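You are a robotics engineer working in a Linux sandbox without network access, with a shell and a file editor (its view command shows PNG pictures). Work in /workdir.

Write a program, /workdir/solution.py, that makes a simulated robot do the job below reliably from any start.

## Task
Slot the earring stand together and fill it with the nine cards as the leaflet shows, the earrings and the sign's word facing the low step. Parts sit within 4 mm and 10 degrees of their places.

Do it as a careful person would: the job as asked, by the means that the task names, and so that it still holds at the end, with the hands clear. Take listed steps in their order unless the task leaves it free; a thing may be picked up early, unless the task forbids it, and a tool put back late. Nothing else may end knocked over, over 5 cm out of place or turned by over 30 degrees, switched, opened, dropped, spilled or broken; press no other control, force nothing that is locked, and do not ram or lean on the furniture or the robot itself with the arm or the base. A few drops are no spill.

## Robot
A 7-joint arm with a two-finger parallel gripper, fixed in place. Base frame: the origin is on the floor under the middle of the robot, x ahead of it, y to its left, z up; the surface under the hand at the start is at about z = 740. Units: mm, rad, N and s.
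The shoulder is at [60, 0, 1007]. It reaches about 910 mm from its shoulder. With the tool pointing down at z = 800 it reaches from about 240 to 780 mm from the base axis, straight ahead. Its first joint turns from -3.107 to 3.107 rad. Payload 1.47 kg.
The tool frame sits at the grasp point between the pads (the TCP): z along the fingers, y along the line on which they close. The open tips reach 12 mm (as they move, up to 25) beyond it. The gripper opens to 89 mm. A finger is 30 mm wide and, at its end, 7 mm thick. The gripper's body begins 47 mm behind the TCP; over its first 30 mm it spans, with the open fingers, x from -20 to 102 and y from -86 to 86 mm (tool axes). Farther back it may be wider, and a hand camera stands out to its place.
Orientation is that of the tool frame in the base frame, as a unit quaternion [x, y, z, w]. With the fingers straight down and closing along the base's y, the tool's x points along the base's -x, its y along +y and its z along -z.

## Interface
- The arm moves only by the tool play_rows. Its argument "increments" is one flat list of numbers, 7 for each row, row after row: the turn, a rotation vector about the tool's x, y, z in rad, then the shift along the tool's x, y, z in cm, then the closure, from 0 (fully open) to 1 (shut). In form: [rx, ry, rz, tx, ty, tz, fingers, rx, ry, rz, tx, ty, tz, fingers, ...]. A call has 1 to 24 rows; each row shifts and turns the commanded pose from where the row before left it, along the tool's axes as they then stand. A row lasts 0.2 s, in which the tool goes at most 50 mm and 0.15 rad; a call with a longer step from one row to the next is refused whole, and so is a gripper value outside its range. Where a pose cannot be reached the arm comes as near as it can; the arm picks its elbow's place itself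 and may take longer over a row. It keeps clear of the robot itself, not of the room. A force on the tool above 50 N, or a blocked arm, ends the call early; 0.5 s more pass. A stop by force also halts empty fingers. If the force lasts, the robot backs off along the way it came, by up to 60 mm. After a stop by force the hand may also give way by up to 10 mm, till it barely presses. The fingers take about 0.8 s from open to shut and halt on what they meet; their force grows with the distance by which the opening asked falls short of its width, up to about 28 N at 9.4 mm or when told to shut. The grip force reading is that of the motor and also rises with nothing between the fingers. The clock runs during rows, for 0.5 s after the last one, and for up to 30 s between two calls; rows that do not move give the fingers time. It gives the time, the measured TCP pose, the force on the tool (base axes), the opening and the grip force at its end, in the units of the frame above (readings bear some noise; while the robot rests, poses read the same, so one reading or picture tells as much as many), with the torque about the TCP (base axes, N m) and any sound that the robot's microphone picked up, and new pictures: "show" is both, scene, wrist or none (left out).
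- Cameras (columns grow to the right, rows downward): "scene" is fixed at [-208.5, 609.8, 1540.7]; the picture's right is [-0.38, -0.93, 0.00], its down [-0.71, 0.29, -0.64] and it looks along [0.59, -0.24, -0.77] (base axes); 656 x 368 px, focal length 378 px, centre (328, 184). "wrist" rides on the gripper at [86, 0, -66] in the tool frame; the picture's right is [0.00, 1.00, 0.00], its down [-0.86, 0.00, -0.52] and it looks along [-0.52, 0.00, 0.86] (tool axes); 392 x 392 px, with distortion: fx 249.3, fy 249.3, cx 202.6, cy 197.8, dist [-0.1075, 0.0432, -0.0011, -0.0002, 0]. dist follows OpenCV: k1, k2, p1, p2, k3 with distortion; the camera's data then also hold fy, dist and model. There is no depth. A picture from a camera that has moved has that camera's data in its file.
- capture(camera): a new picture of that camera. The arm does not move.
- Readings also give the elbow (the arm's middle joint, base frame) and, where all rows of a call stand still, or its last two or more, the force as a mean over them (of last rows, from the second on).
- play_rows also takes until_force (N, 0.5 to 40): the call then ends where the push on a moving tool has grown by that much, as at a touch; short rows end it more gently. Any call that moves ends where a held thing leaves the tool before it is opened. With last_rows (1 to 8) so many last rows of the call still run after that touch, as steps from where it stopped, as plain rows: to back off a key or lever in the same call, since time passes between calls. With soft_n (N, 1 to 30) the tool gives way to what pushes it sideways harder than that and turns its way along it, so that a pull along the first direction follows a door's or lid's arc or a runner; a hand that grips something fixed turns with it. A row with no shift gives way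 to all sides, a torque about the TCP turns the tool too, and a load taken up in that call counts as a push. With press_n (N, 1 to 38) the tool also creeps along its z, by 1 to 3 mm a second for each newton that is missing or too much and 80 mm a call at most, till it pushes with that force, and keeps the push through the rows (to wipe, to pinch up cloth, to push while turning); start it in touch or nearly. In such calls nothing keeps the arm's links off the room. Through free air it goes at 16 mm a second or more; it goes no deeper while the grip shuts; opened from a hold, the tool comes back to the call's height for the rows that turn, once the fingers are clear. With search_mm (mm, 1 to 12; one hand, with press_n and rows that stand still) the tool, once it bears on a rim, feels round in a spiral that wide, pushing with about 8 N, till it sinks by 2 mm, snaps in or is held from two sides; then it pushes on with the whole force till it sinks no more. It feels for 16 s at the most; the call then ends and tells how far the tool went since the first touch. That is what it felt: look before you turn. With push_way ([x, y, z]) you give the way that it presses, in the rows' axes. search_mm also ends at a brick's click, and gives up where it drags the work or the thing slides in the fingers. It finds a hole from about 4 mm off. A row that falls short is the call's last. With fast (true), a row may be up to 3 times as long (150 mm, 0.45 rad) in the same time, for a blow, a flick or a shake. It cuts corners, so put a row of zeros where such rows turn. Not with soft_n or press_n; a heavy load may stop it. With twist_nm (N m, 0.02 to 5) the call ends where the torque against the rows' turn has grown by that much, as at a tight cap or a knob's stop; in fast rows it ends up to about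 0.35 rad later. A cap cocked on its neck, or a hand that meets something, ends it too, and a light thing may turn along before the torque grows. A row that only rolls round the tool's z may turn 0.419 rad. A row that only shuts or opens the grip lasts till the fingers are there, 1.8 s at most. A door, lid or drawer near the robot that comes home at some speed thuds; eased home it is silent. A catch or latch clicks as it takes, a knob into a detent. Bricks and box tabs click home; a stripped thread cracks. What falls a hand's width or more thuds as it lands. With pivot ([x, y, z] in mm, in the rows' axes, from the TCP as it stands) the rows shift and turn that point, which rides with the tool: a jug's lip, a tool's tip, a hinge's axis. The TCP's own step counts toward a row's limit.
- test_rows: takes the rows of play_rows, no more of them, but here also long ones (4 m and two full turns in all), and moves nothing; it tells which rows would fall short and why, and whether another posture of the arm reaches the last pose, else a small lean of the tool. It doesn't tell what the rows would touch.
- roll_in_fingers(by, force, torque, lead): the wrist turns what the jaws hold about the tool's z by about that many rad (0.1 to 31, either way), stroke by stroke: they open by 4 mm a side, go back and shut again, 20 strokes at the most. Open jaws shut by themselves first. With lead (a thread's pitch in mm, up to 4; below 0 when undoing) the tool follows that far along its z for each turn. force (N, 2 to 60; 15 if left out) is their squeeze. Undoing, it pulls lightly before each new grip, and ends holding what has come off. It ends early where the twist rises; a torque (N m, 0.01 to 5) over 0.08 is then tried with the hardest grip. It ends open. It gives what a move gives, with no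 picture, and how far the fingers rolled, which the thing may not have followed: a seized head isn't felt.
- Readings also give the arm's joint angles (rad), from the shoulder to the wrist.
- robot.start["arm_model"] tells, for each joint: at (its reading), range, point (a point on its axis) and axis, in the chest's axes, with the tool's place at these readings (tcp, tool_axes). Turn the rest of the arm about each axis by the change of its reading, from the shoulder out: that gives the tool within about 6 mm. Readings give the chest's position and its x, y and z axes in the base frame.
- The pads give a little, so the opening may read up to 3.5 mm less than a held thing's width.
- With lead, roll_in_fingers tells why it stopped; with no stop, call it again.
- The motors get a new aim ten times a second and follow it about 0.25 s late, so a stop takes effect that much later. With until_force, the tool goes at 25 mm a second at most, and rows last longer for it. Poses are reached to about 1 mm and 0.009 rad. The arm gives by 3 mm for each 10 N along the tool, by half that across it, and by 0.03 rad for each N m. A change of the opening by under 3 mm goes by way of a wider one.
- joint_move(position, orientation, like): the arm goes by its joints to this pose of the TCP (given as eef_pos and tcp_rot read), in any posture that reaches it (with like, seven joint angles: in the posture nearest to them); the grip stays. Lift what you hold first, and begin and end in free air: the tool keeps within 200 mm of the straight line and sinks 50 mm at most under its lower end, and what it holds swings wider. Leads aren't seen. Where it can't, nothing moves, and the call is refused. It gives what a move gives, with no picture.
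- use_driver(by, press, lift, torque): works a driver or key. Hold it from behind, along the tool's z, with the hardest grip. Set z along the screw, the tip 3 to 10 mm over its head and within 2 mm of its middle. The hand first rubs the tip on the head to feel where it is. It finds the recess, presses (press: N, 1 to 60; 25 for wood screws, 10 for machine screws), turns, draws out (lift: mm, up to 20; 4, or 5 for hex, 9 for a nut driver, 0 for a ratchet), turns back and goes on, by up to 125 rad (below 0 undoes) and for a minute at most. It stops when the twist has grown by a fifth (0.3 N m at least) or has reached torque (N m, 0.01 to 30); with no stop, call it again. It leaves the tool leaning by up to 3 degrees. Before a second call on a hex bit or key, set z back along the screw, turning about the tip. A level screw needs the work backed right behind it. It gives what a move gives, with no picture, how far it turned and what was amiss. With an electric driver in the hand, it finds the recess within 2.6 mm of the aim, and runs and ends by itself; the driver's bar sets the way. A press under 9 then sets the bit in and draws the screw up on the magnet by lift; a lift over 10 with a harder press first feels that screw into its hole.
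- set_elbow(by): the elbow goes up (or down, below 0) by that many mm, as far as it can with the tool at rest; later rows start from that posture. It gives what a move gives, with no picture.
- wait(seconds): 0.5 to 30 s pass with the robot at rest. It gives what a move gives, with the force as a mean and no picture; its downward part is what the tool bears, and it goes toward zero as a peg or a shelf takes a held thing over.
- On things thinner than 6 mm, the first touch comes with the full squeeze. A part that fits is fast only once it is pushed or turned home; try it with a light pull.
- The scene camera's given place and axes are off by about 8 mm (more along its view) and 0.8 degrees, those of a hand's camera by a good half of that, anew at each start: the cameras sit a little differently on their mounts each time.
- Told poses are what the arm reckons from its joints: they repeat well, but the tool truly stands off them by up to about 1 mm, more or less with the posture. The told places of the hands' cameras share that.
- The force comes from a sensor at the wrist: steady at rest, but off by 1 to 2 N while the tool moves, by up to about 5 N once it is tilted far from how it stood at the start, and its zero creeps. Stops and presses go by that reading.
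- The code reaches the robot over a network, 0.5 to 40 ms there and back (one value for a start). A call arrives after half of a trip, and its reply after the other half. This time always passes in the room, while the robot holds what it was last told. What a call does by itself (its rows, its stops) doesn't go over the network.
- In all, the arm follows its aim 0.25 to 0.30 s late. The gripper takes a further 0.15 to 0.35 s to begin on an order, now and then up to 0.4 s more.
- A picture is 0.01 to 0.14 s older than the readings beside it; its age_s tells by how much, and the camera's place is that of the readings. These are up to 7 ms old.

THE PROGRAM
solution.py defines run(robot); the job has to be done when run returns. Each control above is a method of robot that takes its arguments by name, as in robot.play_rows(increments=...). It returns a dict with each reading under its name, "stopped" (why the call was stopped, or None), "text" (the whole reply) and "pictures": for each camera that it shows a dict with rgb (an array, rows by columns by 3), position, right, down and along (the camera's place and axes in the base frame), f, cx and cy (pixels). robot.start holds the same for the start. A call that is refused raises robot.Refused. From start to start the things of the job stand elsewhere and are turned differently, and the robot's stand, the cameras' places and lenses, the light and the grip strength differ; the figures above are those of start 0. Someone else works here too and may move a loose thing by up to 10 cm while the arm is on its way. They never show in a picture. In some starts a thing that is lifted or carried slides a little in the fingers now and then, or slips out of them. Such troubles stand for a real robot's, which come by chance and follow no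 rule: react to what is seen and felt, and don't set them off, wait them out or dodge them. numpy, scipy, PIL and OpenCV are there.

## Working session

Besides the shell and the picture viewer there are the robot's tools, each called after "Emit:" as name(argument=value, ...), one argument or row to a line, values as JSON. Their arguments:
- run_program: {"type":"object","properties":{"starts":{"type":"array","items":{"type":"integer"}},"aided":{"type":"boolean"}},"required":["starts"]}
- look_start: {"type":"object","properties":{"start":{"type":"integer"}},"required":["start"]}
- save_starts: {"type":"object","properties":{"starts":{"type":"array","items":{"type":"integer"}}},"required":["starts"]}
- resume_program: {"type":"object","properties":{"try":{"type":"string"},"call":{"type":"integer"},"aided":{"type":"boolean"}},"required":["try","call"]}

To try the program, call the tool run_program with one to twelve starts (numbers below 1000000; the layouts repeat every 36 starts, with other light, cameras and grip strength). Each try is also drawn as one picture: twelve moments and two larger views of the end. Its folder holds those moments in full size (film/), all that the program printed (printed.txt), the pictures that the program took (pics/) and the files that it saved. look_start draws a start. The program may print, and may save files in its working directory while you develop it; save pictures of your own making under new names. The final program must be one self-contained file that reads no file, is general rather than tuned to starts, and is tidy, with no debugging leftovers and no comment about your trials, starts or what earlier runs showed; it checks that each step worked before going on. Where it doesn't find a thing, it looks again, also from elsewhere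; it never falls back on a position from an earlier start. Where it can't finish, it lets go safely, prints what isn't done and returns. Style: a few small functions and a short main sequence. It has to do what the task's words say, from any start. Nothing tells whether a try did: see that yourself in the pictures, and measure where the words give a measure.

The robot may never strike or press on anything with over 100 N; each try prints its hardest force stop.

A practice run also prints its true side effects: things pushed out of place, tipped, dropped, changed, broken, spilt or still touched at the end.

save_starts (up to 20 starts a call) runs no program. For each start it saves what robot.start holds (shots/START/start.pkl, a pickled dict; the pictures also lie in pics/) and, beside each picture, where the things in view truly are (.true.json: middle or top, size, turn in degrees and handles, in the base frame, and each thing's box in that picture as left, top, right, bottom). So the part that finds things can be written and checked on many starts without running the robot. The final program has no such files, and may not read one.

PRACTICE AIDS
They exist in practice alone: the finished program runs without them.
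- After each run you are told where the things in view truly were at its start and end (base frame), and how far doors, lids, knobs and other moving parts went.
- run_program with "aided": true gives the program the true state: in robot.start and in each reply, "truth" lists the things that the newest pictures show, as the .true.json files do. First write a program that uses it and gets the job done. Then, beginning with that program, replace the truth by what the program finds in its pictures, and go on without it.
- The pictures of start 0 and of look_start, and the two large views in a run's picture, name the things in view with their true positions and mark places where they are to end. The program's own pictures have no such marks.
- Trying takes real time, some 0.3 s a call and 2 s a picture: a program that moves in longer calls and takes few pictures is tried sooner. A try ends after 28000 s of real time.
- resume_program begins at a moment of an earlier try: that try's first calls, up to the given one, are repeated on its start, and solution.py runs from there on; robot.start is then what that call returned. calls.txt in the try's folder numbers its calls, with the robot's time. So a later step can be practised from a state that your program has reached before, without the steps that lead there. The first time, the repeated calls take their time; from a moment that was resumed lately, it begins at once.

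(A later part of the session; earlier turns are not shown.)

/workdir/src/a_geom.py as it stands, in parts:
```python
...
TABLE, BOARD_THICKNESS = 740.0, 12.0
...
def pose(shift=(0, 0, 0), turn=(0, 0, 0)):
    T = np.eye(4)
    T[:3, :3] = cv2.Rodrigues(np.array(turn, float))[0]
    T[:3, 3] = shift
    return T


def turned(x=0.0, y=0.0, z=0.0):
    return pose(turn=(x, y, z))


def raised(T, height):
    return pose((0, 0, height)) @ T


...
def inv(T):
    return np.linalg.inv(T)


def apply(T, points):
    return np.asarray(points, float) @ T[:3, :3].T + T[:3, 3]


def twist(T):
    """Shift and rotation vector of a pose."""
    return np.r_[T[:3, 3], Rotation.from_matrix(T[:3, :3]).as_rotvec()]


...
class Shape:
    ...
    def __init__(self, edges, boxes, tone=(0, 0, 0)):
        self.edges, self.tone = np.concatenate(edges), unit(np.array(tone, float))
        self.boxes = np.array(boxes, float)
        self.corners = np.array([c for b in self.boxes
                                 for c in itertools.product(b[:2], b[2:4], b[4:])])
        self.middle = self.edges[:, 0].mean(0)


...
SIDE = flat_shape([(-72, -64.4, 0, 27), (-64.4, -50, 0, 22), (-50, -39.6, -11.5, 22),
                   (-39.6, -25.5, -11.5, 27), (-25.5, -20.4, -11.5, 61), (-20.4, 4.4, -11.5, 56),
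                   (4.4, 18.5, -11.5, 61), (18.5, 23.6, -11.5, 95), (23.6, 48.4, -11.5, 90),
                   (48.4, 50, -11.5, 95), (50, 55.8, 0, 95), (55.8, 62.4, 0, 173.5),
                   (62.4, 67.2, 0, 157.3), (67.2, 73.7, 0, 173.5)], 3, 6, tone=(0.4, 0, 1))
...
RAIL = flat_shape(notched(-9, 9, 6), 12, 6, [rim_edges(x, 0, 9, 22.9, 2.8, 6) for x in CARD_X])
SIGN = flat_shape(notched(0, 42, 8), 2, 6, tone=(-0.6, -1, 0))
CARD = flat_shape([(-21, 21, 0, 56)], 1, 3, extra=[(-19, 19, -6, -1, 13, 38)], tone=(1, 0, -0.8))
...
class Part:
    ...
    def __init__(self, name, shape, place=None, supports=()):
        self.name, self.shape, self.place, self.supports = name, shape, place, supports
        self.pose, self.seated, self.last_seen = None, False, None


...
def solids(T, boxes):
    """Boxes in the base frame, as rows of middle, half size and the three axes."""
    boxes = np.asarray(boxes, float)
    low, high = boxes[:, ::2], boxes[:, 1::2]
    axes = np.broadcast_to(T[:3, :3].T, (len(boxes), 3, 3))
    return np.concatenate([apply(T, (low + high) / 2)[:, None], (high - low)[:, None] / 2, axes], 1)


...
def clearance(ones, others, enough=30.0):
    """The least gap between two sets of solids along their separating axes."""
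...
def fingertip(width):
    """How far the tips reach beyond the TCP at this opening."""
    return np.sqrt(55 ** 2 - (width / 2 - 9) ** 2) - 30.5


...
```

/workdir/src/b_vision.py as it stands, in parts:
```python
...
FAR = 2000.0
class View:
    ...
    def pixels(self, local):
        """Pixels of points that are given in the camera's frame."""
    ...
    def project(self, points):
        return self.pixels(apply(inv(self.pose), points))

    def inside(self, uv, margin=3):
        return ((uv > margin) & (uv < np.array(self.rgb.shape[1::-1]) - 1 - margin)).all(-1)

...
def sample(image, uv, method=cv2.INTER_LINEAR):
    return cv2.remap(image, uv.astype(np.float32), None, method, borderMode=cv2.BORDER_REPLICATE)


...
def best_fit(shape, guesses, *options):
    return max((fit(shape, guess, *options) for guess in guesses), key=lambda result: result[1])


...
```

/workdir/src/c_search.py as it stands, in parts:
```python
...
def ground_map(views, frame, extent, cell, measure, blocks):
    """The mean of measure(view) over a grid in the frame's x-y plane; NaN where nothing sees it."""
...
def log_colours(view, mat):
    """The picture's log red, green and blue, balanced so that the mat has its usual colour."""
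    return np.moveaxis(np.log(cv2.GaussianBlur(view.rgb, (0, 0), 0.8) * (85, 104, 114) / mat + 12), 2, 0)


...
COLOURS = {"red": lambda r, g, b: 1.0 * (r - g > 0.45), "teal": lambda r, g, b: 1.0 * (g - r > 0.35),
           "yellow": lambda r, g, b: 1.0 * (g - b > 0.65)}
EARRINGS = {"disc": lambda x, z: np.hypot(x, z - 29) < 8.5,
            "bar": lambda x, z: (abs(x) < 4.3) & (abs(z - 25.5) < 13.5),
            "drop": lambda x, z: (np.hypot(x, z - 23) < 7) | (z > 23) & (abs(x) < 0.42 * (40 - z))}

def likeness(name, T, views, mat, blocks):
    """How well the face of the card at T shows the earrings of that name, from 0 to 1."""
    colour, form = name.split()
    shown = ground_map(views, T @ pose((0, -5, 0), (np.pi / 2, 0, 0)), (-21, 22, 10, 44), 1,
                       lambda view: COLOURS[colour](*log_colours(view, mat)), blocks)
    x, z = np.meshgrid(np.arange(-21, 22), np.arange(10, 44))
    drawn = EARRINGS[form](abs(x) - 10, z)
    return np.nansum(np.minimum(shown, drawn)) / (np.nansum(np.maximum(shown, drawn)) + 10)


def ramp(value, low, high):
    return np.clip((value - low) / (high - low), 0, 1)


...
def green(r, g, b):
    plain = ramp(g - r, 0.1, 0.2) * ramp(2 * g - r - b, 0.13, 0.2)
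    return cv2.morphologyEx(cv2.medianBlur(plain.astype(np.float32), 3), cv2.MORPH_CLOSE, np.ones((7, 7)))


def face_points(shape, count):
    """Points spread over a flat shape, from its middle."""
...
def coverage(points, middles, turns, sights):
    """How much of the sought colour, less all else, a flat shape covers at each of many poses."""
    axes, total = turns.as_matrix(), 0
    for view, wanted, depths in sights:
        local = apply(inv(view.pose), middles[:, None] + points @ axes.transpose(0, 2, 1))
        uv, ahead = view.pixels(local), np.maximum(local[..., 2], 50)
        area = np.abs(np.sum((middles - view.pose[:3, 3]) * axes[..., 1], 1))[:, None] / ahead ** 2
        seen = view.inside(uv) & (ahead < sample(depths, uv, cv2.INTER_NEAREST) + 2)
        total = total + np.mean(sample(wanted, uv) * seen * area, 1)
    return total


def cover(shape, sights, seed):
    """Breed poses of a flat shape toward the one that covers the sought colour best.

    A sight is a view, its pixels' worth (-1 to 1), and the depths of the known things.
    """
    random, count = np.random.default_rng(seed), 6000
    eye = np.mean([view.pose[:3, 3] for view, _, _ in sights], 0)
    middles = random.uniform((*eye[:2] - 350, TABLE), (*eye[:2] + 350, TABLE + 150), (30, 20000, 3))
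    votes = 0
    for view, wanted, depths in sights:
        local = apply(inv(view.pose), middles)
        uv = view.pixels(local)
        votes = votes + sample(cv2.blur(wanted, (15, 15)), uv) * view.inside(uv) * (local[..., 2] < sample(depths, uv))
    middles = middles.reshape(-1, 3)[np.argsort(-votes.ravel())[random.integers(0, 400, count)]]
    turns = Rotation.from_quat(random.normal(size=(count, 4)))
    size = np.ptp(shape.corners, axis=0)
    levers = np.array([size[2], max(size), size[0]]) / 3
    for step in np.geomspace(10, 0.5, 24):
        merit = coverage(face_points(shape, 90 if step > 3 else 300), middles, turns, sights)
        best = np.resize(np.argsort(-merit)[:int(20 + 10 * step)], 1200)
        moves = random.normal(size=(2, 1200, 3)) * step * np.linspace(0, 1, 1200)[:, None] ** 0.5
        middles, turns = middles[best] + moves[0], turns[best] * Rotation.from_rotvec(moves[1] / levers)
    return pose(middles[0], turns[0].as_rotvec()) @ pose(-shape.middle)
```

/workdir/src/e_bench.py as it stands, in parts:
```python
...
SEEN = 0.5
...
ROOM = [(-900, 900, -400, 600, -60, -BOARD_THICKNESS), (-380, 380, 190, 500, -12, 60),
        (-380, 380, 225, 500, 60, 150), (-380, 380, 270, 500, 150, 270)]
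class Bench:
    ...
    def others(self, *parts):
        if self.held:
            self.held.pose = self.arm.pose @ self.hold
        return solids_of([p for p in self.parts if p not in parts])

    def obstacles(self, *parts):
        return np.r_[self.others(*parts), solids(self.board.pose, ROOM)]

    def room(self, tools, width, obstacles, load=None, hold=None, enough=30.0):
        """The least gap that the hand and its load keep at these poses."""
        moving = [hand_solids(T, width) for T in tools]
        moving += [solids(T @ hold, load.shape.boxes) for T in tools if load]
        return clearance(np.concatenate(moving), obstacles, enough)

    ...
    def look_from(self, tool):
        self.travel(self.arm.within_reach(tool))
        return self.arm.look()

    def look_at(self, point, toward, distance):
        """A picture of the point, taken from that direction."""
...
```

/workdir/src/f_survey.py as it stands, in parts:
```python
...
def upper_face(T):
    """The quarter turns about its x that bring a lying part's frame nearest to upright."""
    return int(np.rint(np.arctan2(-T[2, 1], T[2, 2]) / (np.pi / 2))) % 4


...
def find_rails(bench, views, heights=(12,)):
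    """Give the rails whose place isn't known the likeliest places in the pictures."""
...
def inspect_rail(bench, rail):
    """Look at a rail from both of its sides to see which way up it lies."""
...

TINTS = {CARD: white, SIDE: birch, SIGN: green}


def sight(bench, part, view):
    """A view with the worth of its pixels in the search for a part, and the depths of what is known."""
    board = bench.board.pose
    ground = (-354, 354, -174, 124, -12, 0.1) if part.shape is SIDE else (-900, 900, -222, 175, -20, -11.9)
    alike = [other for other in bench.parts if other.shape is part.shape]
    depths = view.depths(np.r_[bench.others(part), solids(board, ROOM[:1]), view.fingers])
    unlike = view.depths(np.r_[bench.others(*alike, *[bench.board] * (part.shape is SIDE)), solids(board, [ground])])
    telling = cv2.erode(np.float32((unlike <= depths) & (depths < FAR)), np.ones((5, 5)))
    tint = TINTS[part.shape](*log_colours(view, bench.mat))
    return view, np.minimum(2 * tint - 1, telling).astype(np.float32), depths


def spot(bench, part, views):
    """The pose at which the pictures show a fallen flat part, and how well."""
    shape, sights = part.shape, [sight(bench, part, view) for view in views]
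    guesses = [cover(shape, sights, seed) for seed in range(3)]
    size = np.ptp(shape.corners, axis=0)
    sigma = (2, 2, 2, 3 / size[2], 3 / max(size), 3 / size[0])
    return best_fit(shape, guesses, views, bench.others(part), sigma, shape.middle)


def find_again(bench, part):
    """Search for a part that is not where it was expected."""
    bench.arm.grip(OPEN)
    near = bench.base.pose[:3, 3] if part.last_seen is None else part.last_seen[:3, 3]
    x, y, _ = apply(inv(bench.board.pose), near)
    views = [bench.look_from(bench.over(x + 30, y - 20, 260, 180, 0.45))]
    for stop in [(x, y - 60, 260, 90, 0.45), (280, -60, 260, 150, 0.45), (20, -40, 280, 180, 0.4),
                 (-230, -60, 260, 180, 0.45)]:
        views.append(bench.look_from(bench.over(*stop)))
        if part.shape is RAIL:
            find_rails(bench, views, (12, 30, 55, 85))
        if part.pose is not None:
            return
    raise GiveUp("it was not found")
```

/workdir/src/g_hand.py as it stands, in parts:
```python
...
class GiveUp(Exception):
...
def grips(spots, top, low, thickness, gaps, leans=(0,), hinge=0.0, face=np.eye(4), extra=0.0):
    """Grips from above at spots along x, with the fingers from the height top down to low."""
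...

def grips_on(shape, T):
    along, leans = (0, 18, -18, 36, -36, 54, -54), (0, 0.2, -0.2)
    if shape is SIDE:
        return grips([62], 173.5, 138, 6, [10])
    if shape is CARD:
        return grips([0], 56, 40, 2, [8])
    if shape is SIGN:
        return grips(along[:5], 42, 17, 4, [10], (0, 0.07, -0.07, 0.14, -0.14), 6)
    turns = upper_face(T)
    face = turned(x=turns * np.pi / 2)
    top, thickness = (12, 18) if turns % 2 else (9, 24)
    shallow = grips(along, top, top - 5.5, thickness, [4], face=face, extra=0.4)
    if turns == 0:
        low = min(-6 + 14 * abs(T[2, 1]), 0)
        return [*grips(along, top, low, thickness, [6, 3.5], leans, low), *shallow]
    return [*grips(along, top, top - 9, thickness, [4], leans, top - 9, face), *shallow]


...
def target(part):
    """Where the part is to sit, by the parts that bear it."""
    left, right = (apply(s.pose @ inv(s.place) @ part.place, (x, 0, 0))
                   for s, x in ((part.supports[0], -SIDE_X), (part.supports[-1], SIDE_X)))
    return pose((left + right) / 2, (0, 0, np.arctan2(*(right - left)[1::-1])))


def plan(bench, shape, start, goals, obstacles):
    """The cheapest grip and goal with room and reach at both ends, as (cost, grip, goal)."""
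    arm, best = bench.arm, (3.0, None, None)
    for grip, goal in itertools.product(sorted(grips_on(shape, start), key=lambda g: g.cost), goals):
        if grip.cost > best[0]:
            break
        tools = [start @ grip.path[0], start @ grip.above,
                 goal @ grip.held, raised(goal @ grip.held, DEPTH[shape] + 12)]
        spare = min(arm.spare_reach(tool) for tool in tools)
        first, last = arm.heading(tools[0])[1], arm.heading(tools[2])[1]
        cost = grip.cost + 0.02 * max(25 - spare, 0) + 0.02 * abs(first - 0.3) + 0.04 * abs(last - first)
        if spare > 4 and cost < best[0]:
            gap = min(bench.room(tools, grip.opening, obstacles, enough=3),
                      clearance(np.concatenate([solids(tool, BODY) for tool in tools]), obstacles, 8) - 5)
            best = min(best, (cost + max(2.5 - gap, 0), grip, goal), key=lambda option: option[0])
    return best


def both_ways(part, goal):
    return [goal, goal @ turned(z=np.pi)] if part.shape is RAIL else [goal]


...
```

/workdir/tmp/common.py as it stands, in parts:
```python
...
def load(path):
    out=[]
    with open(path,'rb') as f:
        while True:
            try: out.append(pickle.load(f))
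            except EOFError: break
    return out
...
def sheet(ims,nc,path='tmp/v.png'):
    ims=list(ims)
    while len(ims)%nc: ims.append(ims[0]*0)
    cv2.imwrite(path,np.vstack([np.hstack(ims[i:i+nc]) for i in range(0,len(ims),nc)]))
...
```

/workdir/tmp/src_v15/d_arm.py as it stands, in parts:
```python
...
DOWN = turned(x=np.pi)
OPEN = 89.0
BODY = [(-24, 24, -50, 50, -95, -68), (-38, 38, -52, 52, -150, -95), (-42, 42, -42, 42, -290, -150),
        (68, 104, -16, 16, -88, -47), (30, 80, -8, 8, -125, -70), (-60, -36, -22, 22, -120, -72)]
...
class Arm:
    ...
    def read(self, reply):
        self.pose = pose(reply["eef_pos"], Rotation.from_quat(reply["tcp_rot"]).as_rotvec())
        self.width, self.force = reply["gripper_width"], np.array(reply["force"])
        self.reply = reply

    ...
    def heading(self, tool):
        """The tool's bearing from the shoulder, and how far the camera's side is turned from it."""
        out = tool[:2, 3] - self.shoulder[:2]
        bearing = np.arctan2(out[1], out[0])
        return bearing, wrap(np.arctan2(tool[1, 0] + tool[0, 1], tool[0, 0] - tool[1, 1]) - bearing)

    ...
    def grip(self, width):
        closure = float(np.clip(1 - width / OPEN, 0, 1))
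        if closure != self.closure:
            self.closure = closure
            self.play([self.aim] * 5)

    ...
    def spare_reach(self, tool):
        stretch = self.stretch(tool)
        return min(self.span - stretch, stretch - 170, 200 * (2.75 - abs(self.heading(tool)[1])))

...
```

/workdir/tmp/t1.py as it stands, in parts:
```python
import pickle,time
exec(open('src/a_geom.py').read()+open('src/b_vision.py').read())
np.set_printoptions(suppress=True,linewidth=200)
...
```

```bash
cd /workdir && cat > tmp/t15.py <<'E'
exec(open('tmp/common.py').read())
ims=[]
for f in falls(sorted(set(d for a in sys.argv[1:] for d in glob.glob('runs/01[56]_start'+a.split(':')[0])))):
    if f['tag'] not in sys.argv[1:]: continue
    for v in f['far']+f['near'][1:]:
        m=sight(f['bench'],f['part'],v)[1]
        ims+=[cv2.resize(x,(300,300),interpolation=cv2.INTER_AREA) for x in (v.rgb[...,::-1].astype('u1'),np.dstack([(m+1)*127]*3).astype('u1'))]
        r,g,b=log_colours(v,f['bench'].mat); u=v.project([f['centre']+f['bench'].board.pose[:3,0]*85+[0,0,8]])[0].round().astype(int).clip(0,391)[::-1]
        print(f['tag'],[round(float(x[tuple(u)]),2) for x in (g,g-r,2*g-r-b)])
sheet(ims,4)
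E
python tmp/t15.py 46:274 58:33
```

```text
46:274 [4.19, 0.25, 0.22]
46:274 [3.77, 0.27, 0.27]
46:274 [4.05, 0.26, 0.25]
46:274 [3.84, 0.27, 0.25]
58:33 [5.42, -0.07, 0.16]
58:33 [5.32, -0.06, 0.16]
58:33 [5.24, -0.06, 0.13]
58:33 [5.33, -0.08, 0.15]
```

View /workdir/tmp/v.png

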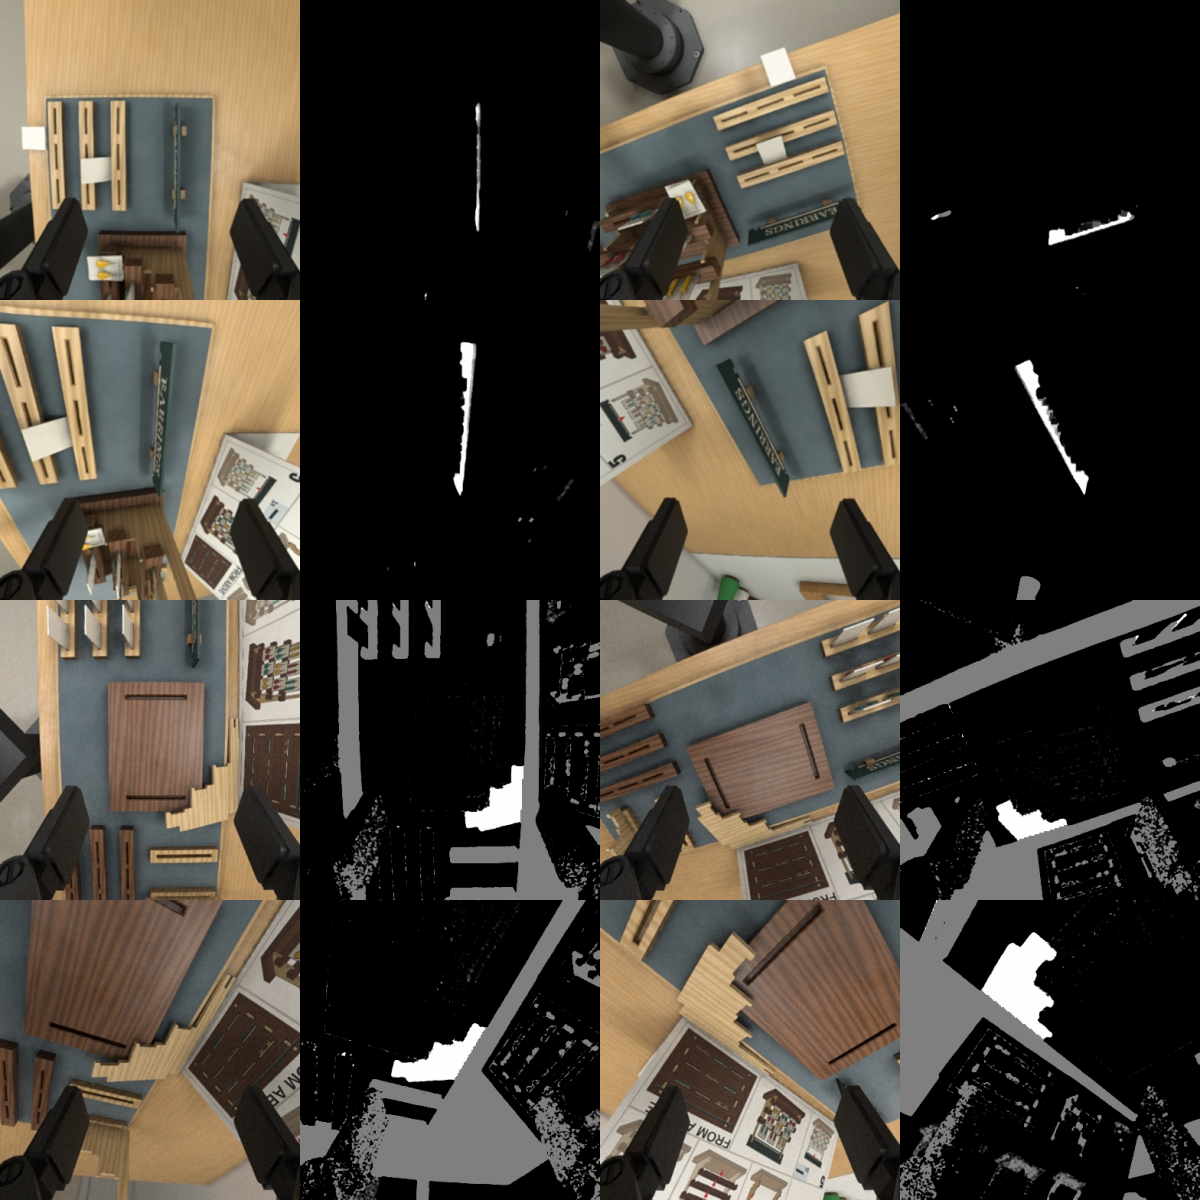

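```bash
cd /workdir && python - <<'E'
p='src/c_search.py'; s=open(p).read()
a=s.index('def likeness'); b=s.index('def ramp')
s=s[:a]+'''def front_map(views, shape, T, extent, measure, blocks):
    """What the pictures show on the front of a flat shape, for each mm of its x and z."""
    front = T @ pose((0, 0.6 * shape.corners[:, 1].min() - 1.4, 0), (np.pi / 2, 0, 0))
    facing = [view for view in views if apply(inv(front), view.pose[:3, 3])[2] > 20] or views
    return ground_map(facing, front, extent, 1, measure, np.r_[blocks, solids(T, shape.boxes * (1, 1, 0.2, 0.6, 1, 1))])


def likeness(name, T, views, mat, blocks):
    """How well the face of the card at T shows the earrings of that name, from 0 to 1."""
    colour, form = name.split()
    shown = front_map(views, CARD, T, (-21, 22, 10, 44), lambda view: COLOURS[colour](*log_colours(view, mat)), blocks)
    x, z = np.meshgrid(np.arange(-21, 22), np.arange(10, 44))
    drawn = EARRINGS[form](abs(x) - 10, z)
    return np.nansum(np.minimum(shown, drawn)) / (np.nansum(np.maximum(shown, drawn)) + 10)


def lettering(T, views, mat, blocks):
    """How much more than a blank board the front of the sign at T shows of its word; 0 if unseen."""
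    def pale(view):
        r, g, _ = log_colours(view, mat)
        return 1.0 * (g - r < 0.12)

    return np.nansum(front_map(views, SIGN, T, (-45, 45, 16, 30), pale, blocks) - 0.15) / 1000


'''+s[b:]
s=s.replace('''    plain = ramp(g - r, 0.1, 0.2) * ramp(2 * g - r - b, 0.13, 0.2)
    return cv2.morphologyEx(cv2.medianBlur(plain.astype(np.float32), 3), cv2.MORPH_CLOSE, np.ones((7, 7)))''','''    plain = ramp(g - r, 0.02, 0.1) * ramp(2 * g - r - b, 0.13, 0.19)
    return cv2.morphologyEx(cv2.medianBlur(plain.astype(np.float32), 3), cv2.MORPH_CLOSE, np.ones((7, 7)))''')
a=s.index('def cover(shape')
s=s[:a]+'''def likely_points(sights, random):
    """The points in space at which the sights agree best on the sought colour, and how well.

    A sight is a view, the worth of its pixels, and the depths of the known things.
    """
    eye = np.mean([view.pose[:3, 3] for view, _, _ in sights], 0)
    points, votes = random.uniform((*eye[:2] - 400, TABLE), (*eye[:2] + 400, TABLE + 190), (50, 20000, 3)), 0
    for view, worth, depths in sights:
        local = apply(inv(view.pose), points)
        uv = view.pixels(local)
        votes = votes + sample(cv2.blur(worth, (15, 15)), uv) * view.inside(uv) * (local[..., 2] < sample(depths, uv))
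    return points.reshape(-1, 3)[np.argsort(-votes.ravel())[:300]], votes.max()


def cover(shape, sights, starts, random):
    """Breed poses of a flat shape, from these points on, toward the one that covers its colour best."""
    middles, turns = np.resize(starts, (6000, 3)), Rotation.from_quat(random.normal(size=(6000, 4)))
    for step in np.geomspace(10, 0.5, 24):
        merit = coverage(face_points(shape, 90 if step > 3 else 300), middles, turns, sights)
        best = np.resize(np.argsort(-merit)[:int(20 + 10 * step)], 1200)
        moves = random.normal(size=(2, 1200, 3)) * step * np.linspace(0, 1, 1200)[:, None] ** 0.5
        middles, turns = middles[best] + moves[0], turns[best] * Rotation.from_rotvec(moves[1] / shape.levers)
    return pose(middles[0], turns[0].as_rotvec()) @ pose(-shape.middle)


'''
s=s.replace("for view, wanted, depths in sights","for view, worth, depths in sights").replace("sample(wanted, uv)","sample(worth, uv)")
s=s.replace("np.r_[blocks, solids(T, shape.boxes * (1, 1, 0.2, 0.6, 1, 1))])","np.r_[blocks, solids(T, shape.plate)])")
open(p,'w').write(s)

p='src/a_geom.py'; s=open(p).read()
s=s.replace('''        self.middle = self.edges[:, 0].mean(0)
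''','''        self.plate = self.boxes[self.boxes[:, 3] > 0]
        self.middle = self.edges[:, 0].mean(0)
        spans = np.var(self.edges[:, 0], 0)
        self.levers = np.sqrt(spans.sum() - spans)
''')
open(p,'w').write(s)

p='src/f_survey.py'; s=open(p).read()
a=s.index('TINTS = ')
s=s[:a]+'''TINTS = {CARD: white, SIDE: birch, SIGN: green}


def sight(bench, part, view):
    """A view with the worth of its pixels in the search for a part, and the depths of what is known."""
    board = bench.board.pose
    ground = (-354, 354, -174, 124, -12, 0.1) if part.shape is SIDE else (-900, 900, -222, 175, -20, -11.9)
    alike = [other for other in bench.parts if other.shape is part.shape] + [bench.board] * (part.shape is SIDE)
    depths = view.depths(np.r_[bench.others(part), solids(board, ROOM[:1]), view.fingers])
    unlike = view.depths(np.r_[bench.others(*alike), solids(board, [ground])])
    telling = cv2.erode(np.float32((unlike <= depths) & (depths < FAR)), np.ones((5, 5)))
    tint = TINTS[part.shape](*log_colours(view, bench.mat))
    return view, np.minimum(1.6 * tint - 0.6, telling).astype(np.float32), depths


def right_way_round(bench, part, T, views):
    """Of the poses that give a card or the sign the same outline, the one that matches its face."""
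    blocks, over = bench.others(part), pose((0, 0, part.shape.corners[:, 2].max()), (np.pi, 0, 0))
    poses = [T @ flip @ turned(z=angle) for flip in (np.eye(4), over) for angle in (0, np.pi)]
    if part.shape is SIGN:
        T, _ = best_fit(SIGN, poses[::2], views, blocks, (0.5, 0.5, 0.5, 0.01, 0.003, 0.003))
        return max((T, T @ turned(z=np.pi)), key=lambda P: lettering(P, views, bench.mat, blocks))
    matches = [likeness(part.name, P, views, bench.mat, blocks) for P in poses]
    note("matches", np.round(matches, 2))
    part.face_seen = max(matches) > 0.3
    return poses[np.argmax(matches)] if part.face_seen else max(poses, key=lambda P: P[2, 1])


def spot(bench, part, views):
    """The pose at which the pictures show a flat part, or None."""
    shape, sights, random = part.shape, [sight(bench, part, view) for view in views], np.random.default_rng(0)
    starts, _ = likely_points(sights, random)
    guesses = [cover(shape, sights, starts, random) for _ in range(6 if shape is SIDE else 3)]
    T, score = best_fit(shape, guesses, views, bench.others(part), np.r_[2, 2, 2, 1.5 / shape.levers], shape.middle)
    note("spot", part.name, round(score, 2), (twist(inv(bench.board.pose) @ T) * K).round())
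    if score < (0.33 if shape is SIGN else SEEN):
        return None
    return T if shape is SIDE else right_way_round(bench, part, T, views)


def inspect(bench, part, point):
    """Look closely from several sides to see just how a part lies near that point."""
    if part.shape is RAIL:
        return inspect_rail(bench, part)
    bench.arm.grip(OPEN)
    views = [bench.look_at(point, bench.board.pose[:3, :3] @ toward, 170 if part.shape is CARD else 270)
             for toward in ((0, 0.3, 1), (-0.5, -0.3, 1), (0.4, -0.55, 1))]
    part.pose = spot(bench, part, views)


def find_again(bench, part):
    """Search for a part that is not where it was expected."""
    bench.arm.grip(OPEN)
    near = bench.base.pose[:3, 3] if part.last_seen is None else part.last_seen[:3, 3]
    x, y, _ = apply(inv(bench.board.pose), near)
    views = [bench.look_from(bench.over(x + 30, y - 20, 260, 180, 0.45))]
    for stop in [(x, y - 60, 260, 90, 0.45), (20, -40, 280, 180, 0.4), (280, -60, 260, 150, 0.45),
                 (-230, -60, 260, 180, 0.45)]:
        views.append(bench.look_from(bench.over(*stop)))
        if part.shape is RAIL:
            find_rails(bench, views, (12, 30, 55, 85, 120))
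        else:
            points, votes = likely_points([sight(bench, part, view) for view in views], np.random.default_rng(0))
            note("votes", round(votes, 2), apply(inv(bench.board.pose), points[0]).round())
            if votes > 0.3:
                inspect(bench, part, points[0])
        if part.pose is not None:
            return
    raise GiveUp("it was not found")


'''
open(p,'w').write(s)
p='src/a_geom.py'; s=open(p).read()
s=s.replace("self.pose, self.seated, self.last_seen = None, False, None","self.pose, self.seated, self.last_seen, self.face_seen = None, False, None, True")
open(p,'w').write(s)
E
cat > tmp/t17.py <<'E'
exec(open('tmp/common.py').read())
from multiprocessing import Pool
N=[]
def note(*a): N.append(' '.join(map(str,a[:3] if a[0]!='spot' else a[2:3])))
def job(d):
    out=[]; known={}
    for f in falls([d]):
        b,p=f['bench'],f['part']; row=f"{f['tag']} {p.name:12s}"; N.clear()
        for q in b.parts:
            if q.name in known: q.pose=known[q.name]
        pts,votes=likely_points([sight(b,p,v) for v in f['far']],np.random.default_rng(0)); row+=f" {votes:.2f} {(pts[0]-f['centre']).round()}"
        vs=f['near']; T=spot(b,p,vs)
        if T is not None:
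            c=apply(T,(p.shape.corners.min(0)+p.shape.corners.max(0))/2)
            row+=f" | {(c-f['centre']).round(1)} tilt {np.degrees(np.arccos(T[2,2])):.0f}/{f['tilt']:.0f} back-up {T[2,1]:.1f} {(T[:3,1]@b.board.pose[:3,1]):.1f}"
        known[p.name]=T
        out.append((row+' '+' '.join(N),f['tag'],T))
    return out
with Pool(2) as P: R=sum(P.map(job,sorted(glob.glob('runs/01[56]_*')),1),[])
for r in R: print(r[0])
pickle.dump({r[1]:r[2] for r in R if r[2] is not None},open('tmp/fallen.pkl','wb'))
E
OMP_NUM_THREADS=1 OPENBLAS_NUM_THREADS=1 python tmp/t17.py
```

```text
44:101 yellow disc  2.00 [-19.  -6.  17.] | [-0.3  0.8  1.3] tilt 90/90 back-up 1.0 -0.0 0.78 matches [0. 0. 0. 0.]
44:126 teal disc    2.00 [ 6. -1. 13.] | [0.  0.6 1.2] tilt 91/90 back-up 1.0 0.0 0.83 matches [0. 0. 0. 0.]
44:188 teal drop    2.00 [0. 7. 3.] | [0.  1.  0.6] tilt 101/101 back-up 1.0 -0.0 0.77 matches [0. 0. 0. 0.]
44:253 yellow bar   2.00 [-3.  6. 23.] | [-0.2  0.6  1.8] tilt 69/112 back-up 0.9 -0.4 0.84 matches [0. 0. 0. 0.]
44:275 sign         2.00 [-28.  17.  24.] | [-0.3  1.   0.3] tilt 91/90 back-up 1.0 -0.0 0.47
46:103 yellow disc  1.71 [23.  4. -3.] | [ 1.3 -0.4  1.5] tilt 76/104 back-up 1.0 -0.2 0.72 matches [0. 0. 0. 0.]
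46:142 red disc     2.00 [-10.  -4.  -3.] | [ 1.5 -0.1  1.4] tilt 51/51 back-up -0.8 0.6 0.73 matches [0.73 0.   0.   0.78]
46:178 yellow drop  1.84 [ -3. -27.  -7.] | [ -2.3 -11.  -11.7] tilt 106/90 back-up 1.0 0.0 0.52 matches [0.   0.04 0.04 0.  ]
46:217 teal bar     2.00 [ 0.  8. -4.] | [0.7 0.1 1.9] tilt 55/55 back-up 0.8 0.6 0.68 matches [0. 0. 0. 0.]
46:274 sign         0.98 [ -36. -106.  141.] | [0.5 0.  1.1] tilt 0/0 back-up -0.0 1.0 0.44
48:126 teal disc    2.00 [10. 11.  6.] | [3.4 2.3 0.6] tilt 133/41 back-up -0.7 0.7 0.65 matches [0.75 0.   0.   0.56]
48:152 red disc     2.00 [ 1.  3. 53.] | [0.8 0.7 2. ] tilt 112/111 back-up 0.9 -0.4 0.77 matches [0. 0. 0. 0.]
48:179 red drop     2.00 [ 4. 16. -8.] | [1.2 0.9 1.2] tilt 62/61 back-up 0.9 0.5 0.71 matches [0. 0. 0. 0.]
48:206 yellow drop  1.96 [ 23. -10. -12.] | [1.3 1.2 2. ] tilt 86/86 back-up -0.7 0.7 0.69 matches [0.32 0.   0.   0.62]
48:288 sign         2.00 [-22.  21.  21.] | [1.4 1.  1.3] tilt 116/116 back-up 0.9 -0.4 0.48
57:147 red drop     2.00 [ 5.  8. 20.] | [ 1.3 -0.   1.6] tilt 50/130 back-up 0.8 -0.6 0.86 matches [0. 0. 0. 0.]
57:170 yellow drop  1.07 [-12. -10.  30.] 0.43
57:207 teal bar     0.57 [ 2. 12.  7.] 0.35
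57:231 red bar      2.00 [-7.  1. 16.] | [1.6 0.  0.3] tilt 90/90 back-up -0.9 0.5 0.77 matches [0.4  0.   0.   0.57]
57:270 sign         0.88 [ 56. -58.   9.] | [ 1.5 -0.2  0.1] tilt 0/0 back-up -0.0 1.0 0.49
58:33 left side    2.00 [ 35. -29. -10.] | [ 0.2 -0.7  0.6] tilt 89/89 back-up -0.9 -0.3 0.7
59:110 left side    0.25 [-65. -54.  57.] | [ 0.1 -1.7  0.7] tilt 83/83 back-up -0.1 -0.0 0.66
60:55 left side    2.00 [  8. -72.  41.] | [-0.7 -1.4  0.5] tilt 90/90 back-up -0.9 -0.3 0.71
61:50 right side   2.00 [ 41.  19. -87.] | [0.2 1.2 0.7] tilt 10/10 back-up 0.2 -0.0 0.62
62:50 right side   2.00 [ 43. -11.  49.] | [ 1.1 -0.3  0.9] tilt 90/90 back-up -1.0 0.0 0.67
63:33 left side    2.00 [ 46. -54. -13.] | [-1.2  0.9  0.5] tilt 90/90 back-up -1.0 -0.0 0.76
```

```bash
cd /workdir && python - <<'E'
p='src/c_search.py'; s=open(p).read()
a=s.index('def lettering'); b=s.index('def ramp')
s=s[:a]+'''WORDS = {CARD: (-15, 16, 48, 54), SIGN: (-45, 45, 16, 30)}


def lettering(shape, T, views, blocks):
    """How plainly the pictures show letters where a card or the sign at T has them; 0 if unseen."""
    def strokes(view):
        return 1.0 * (cv2.morphologyEx(view.tones[..., 0], cv2.MORPH_BLACKHAT, np.ones((7, 7))) > 0.08)

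    shown = front_map(views, shape, T, WORDS[shape], strokes, blocks, 0.2)
    return np.nansum(shown - 0.1) / shown.size


'''+s[b:]
s=s.replace('''def front_map(views, shape, T, extent, measure, blocks):
    """What the pictures show on the front of a flat shape, for each mm of its x and z."""
    front = T @ pose((0, 0.6 * shape.corners[:, 1].min() - 1.4, 0), (np.pi / 2, 0, 0))''','''def front_map(views, shape, T, extent, measure, blocks, proud):
    """What the pictures show just in front of a flat shape, for each mm of its x and z."""
    front = T @ pose((0, shape.plate[0, 2] - proud, 0), (np.pi / 2, 0, 0))''')
s=s.replace('''    shown = front_map(views, CARD, T, (-21, 22, 10, 44), lambda view: COLOURS[colour](*log_colours(view, mat)), blocks)''','''    shown = front_map(views, CARD, T, (-21, 22, 10, 44),
                      lambda view: COLOURS[colour](*log_colours(view, mat)), blocks, 3.5)''')
s=s.replace('''    return points.reshape(-1, 3)[np.argsort(-votes.ravel())[:300]], votes.max()
''','''    best = points.reshape(-1, 3)[np.argsort(-votes.ravel())[:300]]
    loneliness = np.minimum(np.linalg.norm(best - best[:, None], axis=2), 80).sum(1)
    return best[np.argsort(loneliness)], votes.max()
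''')
open(p,'w').write(s)
p='src/f_survey.py'; s=open(p).read()
s=s.replace("lettering(P, views, bench.mat, blocks))","lettering(SIGN, P, views, blocks))")
s=s.replace('''    note("matches", np.round(matches, 2))
    part.face_seen = max(matches) > 0.3
    return poses[np.argmax(matches)] if part.face_seen else max(poses, key=lambda P: P[2, 1])
''','''    note("matches", np.round(matches, 2), np.round([lettering(CARD, P, views, blocks) for P in poses], 2))
    part.face_seen = max(matches) > 0.3
    if not part.face_seen:
        return max(poses, key=lambda P: P[2, 1])
    return poses[np.argmax([match * (1 + 3 * lettering(CARD, P, views, blocks)) for match, P in zip(matches, poses)])]
''')
s=s.replace('''    views = [bench.look_from(bench.over(x + 30, y - 20, 260, 180, 0.45))]
''','''    views = [bench.look_from(bench.over(*stop))
             for stop in [(x, y - 90, 230, 240, 0), (x + 30, y - 20, 260, 180, 0.45)]]
''')
open(p,'w').write(s)

p='src/g_hand.py'; s=open(p).read()
a=s.index('def grips_on'); b=s.index('DEPTH = ')
s=s[:a]+'''def rail_grips(T):
    along, leans, turns = (0, 18, -18, 36, -36, 54, -54), (0, 0.2, -0.2), upper_face(T)
    face = turned(x=turns * np.pi / 2)
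    top, thickness = (12, 18) if turns % 2 else (9, 24)
    shallow = grips(along, top, top - 5.5, thickness, [4], face=face, extra=0.4)
    if turns == 0:
        low = min(-6 + 14 * abs(T[2, 1]), 0)
        return [*grips(along, top, low, thickness, [6, 3.5], leans, low), *shallow]
    return [*grips(along, top, top - 9, thickness, [4], leans, top - 9, face), *shallow]


def propping(grip, edge, length):
    """The grip for a part that lies: the lower finger first lifts its edge until it leans on the pad.

    The frame edge lies on that edge's underside, with z away from the part and y upward.
    """
    held = inv(edge) @ grip.held
    for slope, bite in itertools.product((0.25, 0.5, 0.75, 1.0), (9, 6, 3)):
        opening = grip.thickness + 14 + 16 * slope
        tool = (pose((0, 0, 2), (-slope, 0, 0)) @ pose((0, opening / 2, -bite), (0, 0, np.pi * (held[0, 0] < 0)))
                @ DOWN @ pose((0, 0, -fingertip(opening))))
        lifts = [pose((0, 0, -length - 2 - 4 * a), (-a, 0, 0)) @ pose((0, 0, length))
                 for a in np.arange(0, slope + 0.01, 0.125)]
        path = [tool] + [pose(lift[:3, 3]) @ tool for lift in lifts] + [lifts[-1] @ held]
        yield replace(grip, cost=grip.cost + 0.6 * slope + (9 - bite) / 15, opening=opening,
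                      above=edge @ tool @ pose((0, 0, -bite - 20)), path=[edge @ T for T in path])


PINCHES = {SIDE: ([62], 35.5, 10), CARD: ([0], 16, 8), SIGN: ([0, 18, -18, 36, -36], 25, 10)}


def pinches(shape, T, turns=0):
    """Grips on the faces of a flat part: at its top edge, or at the edge so many quarter turns on."""
    face, half = turned(y=turns * np.pi / 2), shape.plate[0, 3]
    x, _, z = apply(inv(face), shape.corners).T
    spots, depth, gap = PINCHES[shape]
    spots = [x[z > z.max() - 1].mean()] if turns else spots
    lean = (T @ face)[2, 1]
    leans = (0, 0.07, -0.07, 0.14, -0.14) if shape is SIGN else (0,)
    yield from grips(spots, z.max(), z.max() - depth, 2 * half, [gap], leans, z.min() + 6, face)
    for spot in spots * int(abs(lean) > 0.3):
        edge = face @ pose((spot, 0, z.max()), (0, 0, np.pi * (lean < 0))) @ pose((0, -half, 0))
        for grip in grips([spot], z.max(), z.max() - depth, 2 * half, [gap], face=face, extra=abs(spot - spots[0]) / 60):
            yield from propping(grip, edge, np.ptp(z))


def flat_grips(shape, T):
    """Grips on a flat part that lies: across a side or the sign, or on a card's earrings."""
    face = turned(x=-np.sign(T[2, 1]) * np.pi / 2)
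    if shape is CARD:
        return list(grips([0], 16, 1, 22, [8], face=pose((0, 0, 27)) @ face)) * int(T[2, 1] < 0)
    if shape is SIGN:
        return list(grips((0, 25, -25, 50, -50), 14, -1.5, 42, [8], face=pose((0, 0, 21)) @ face))
    return [*grips([0], 14, -2, 72.5, [7], face=pose((-8, 0, 24.7)) @ face),
            *grips([0], 14, -2, 18, [8], face=pose((64.7, 0, 116)) @ face @ turned(z=np.pi / 2), extra=0.2)]


'''+s[b:]
a=s.index('def plan(bench'); b=s.index('def both_ways')
s=s[:a]+'''def plan(bench, options, start, goals, obstacles):
    """The cheapest of these grips and goals with room and reach at both ends, as (cost, grip, goal)."""
    arm, best = bench.arm, (3.0, None, None)
    for grip, goal in itertools.product(sorted(options, key=lambda g: g.cost), goals):
        if grip.cost > best[0]:
            break
        taking = [start @ T for T in (grip.above, grip.path[0], grip.path[-1])]
        leaving = [goal @ grip.held, raised(goal @ grip.held, 30)]
        spare = min(arm.spare_reach(tool) for tool in taking + leaving)
        first, last = arm.heading(taking[1])[1], arm.heading(leaving[0])[1]
        cost = grip.cost + 0.02 * max(25 - spare, 0) + 0.02 * abs(first - 0.3) + 0.04 * abs(last - first)
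        if spare > 4 and cost < best[0]:
            body = np.concatenate([solids(tool, BODY) for tool in taking + leaving])
            gap = min(bench.room(taking, grip.opening, obstacles, enough=3),
                      bench.room(leaving, grip.release, obstacles, enough=3), clearance(body, obstacles, 8) - 5)
            best = min(best, (cost + max(2.5 - gap, 0), grip, goal), key=lambda option: option[0])
    return best


def plan_seating(bench, part, start):
    """How to bring the part from the pose start to its seat."""
    if part.shape is RAIL:
        options = rail_grips(start) if upper_face(start) == 0 else []
    else:
        options = pinches(part.shape, start) if part.face_seen else []
    return plan(bench, options, start, both_ways(part, target(part)), bench.obstacles(part))


def ease(bench, rail, obstacles):
    """The cost of the best grip on a rail where it lies."""
    return plan(bench, rail_grips(rail.pose), rail.pose, [rail.pose], obstacles)[0]


'''+s[b:]
open(p,'w').write(s)
E
python -c "
import pickle
L=pickle.load(open('/workdir/shots/0/start.pkl','rb')); print(L['arm_model']['range'])"; cat tmp/t10.py
```

```text
[[-3.05433, 3.05433], [-2.02458, 2.05949], [-3.05433, 3.05433], [-0.05236, 3.15905], [-3.05433, 3.05433], [-1.65806, 3.10669], [-3.05433, 3.05433]]
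exec(open('tmp/common.py').read())
class R: pass
def truth_rails(s):
    out=[]
    for x in json.load(open(f'shots/{s}/pics/000_scene.true.json'))['things']:
        if 'rail' in x['name']:
            T=pose(x['centre'],(0,0,np.radians(x['yaw']))); t=np.radians(x['tilt'])
            c=true_board(s)[:3,3]-T[:3,3]
            out.append(T@turned(x=t*np.sign(c@T[:3,1])))
    return out
for s in range(36):
    r=R(); r.start=pickle.load(open(f'shots/{s}/start.pkl','rb')); b=Bench(r); B=true_board(s); lay_out(b,B); b.base.pose=raised(B,18); t=time.time()
    for p,T in zip(b.rails,truth_rails(s)): p.pose=T
    out=[]
    for p in b.parts[2:]:
        if p.pose is None: out.append('  - '); p.pose=target(p); continue
        if p.shape is SIDE:
          for rail in b.rails:
            if rail.pose is None: continue
            later = np.concatenate([b.obstacles(rail, *b.sides)] + [solids(target(side), SIDE.boxes) for side in b.sides])
            c=plan(b,RAIL,rail.pose,[rail.pose],later)[0]
            if c>.8 and plan(b,RAIL,rail.pose,[rail.pose],b.obstacles(rail,*b.sides))[0]<c-.3:
                g,goal,rest=plan_move(b,rail,b.obstacles(rail)) if plan(b,RAIL,rail.pose,[rail.pose],b.obstacles(rail))[1] else (None,)*3
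                out.append('[mv %s]'%(g and round(g.cost,1)))
                if g: rail.pose=rest
        if p.shape is RAIL and upper_face(p.pose):
            g,goal,rest=plan_move(b,p,b.obstacles(p)); out.append('[roll %s %s]'%(g and round(g.cost,1),g and apply(inv(B),goal[:3,3]).round()))
            if g: p.pose=rest
        c,g,goal=plan(b,p.shape,p.pose,both_ways(p,target(p)),b.obstacles(p)); out.append('%.1f'%c); p.pose=target(p)
    print(s,' '.join(out),round(time.time()-t,1))
```

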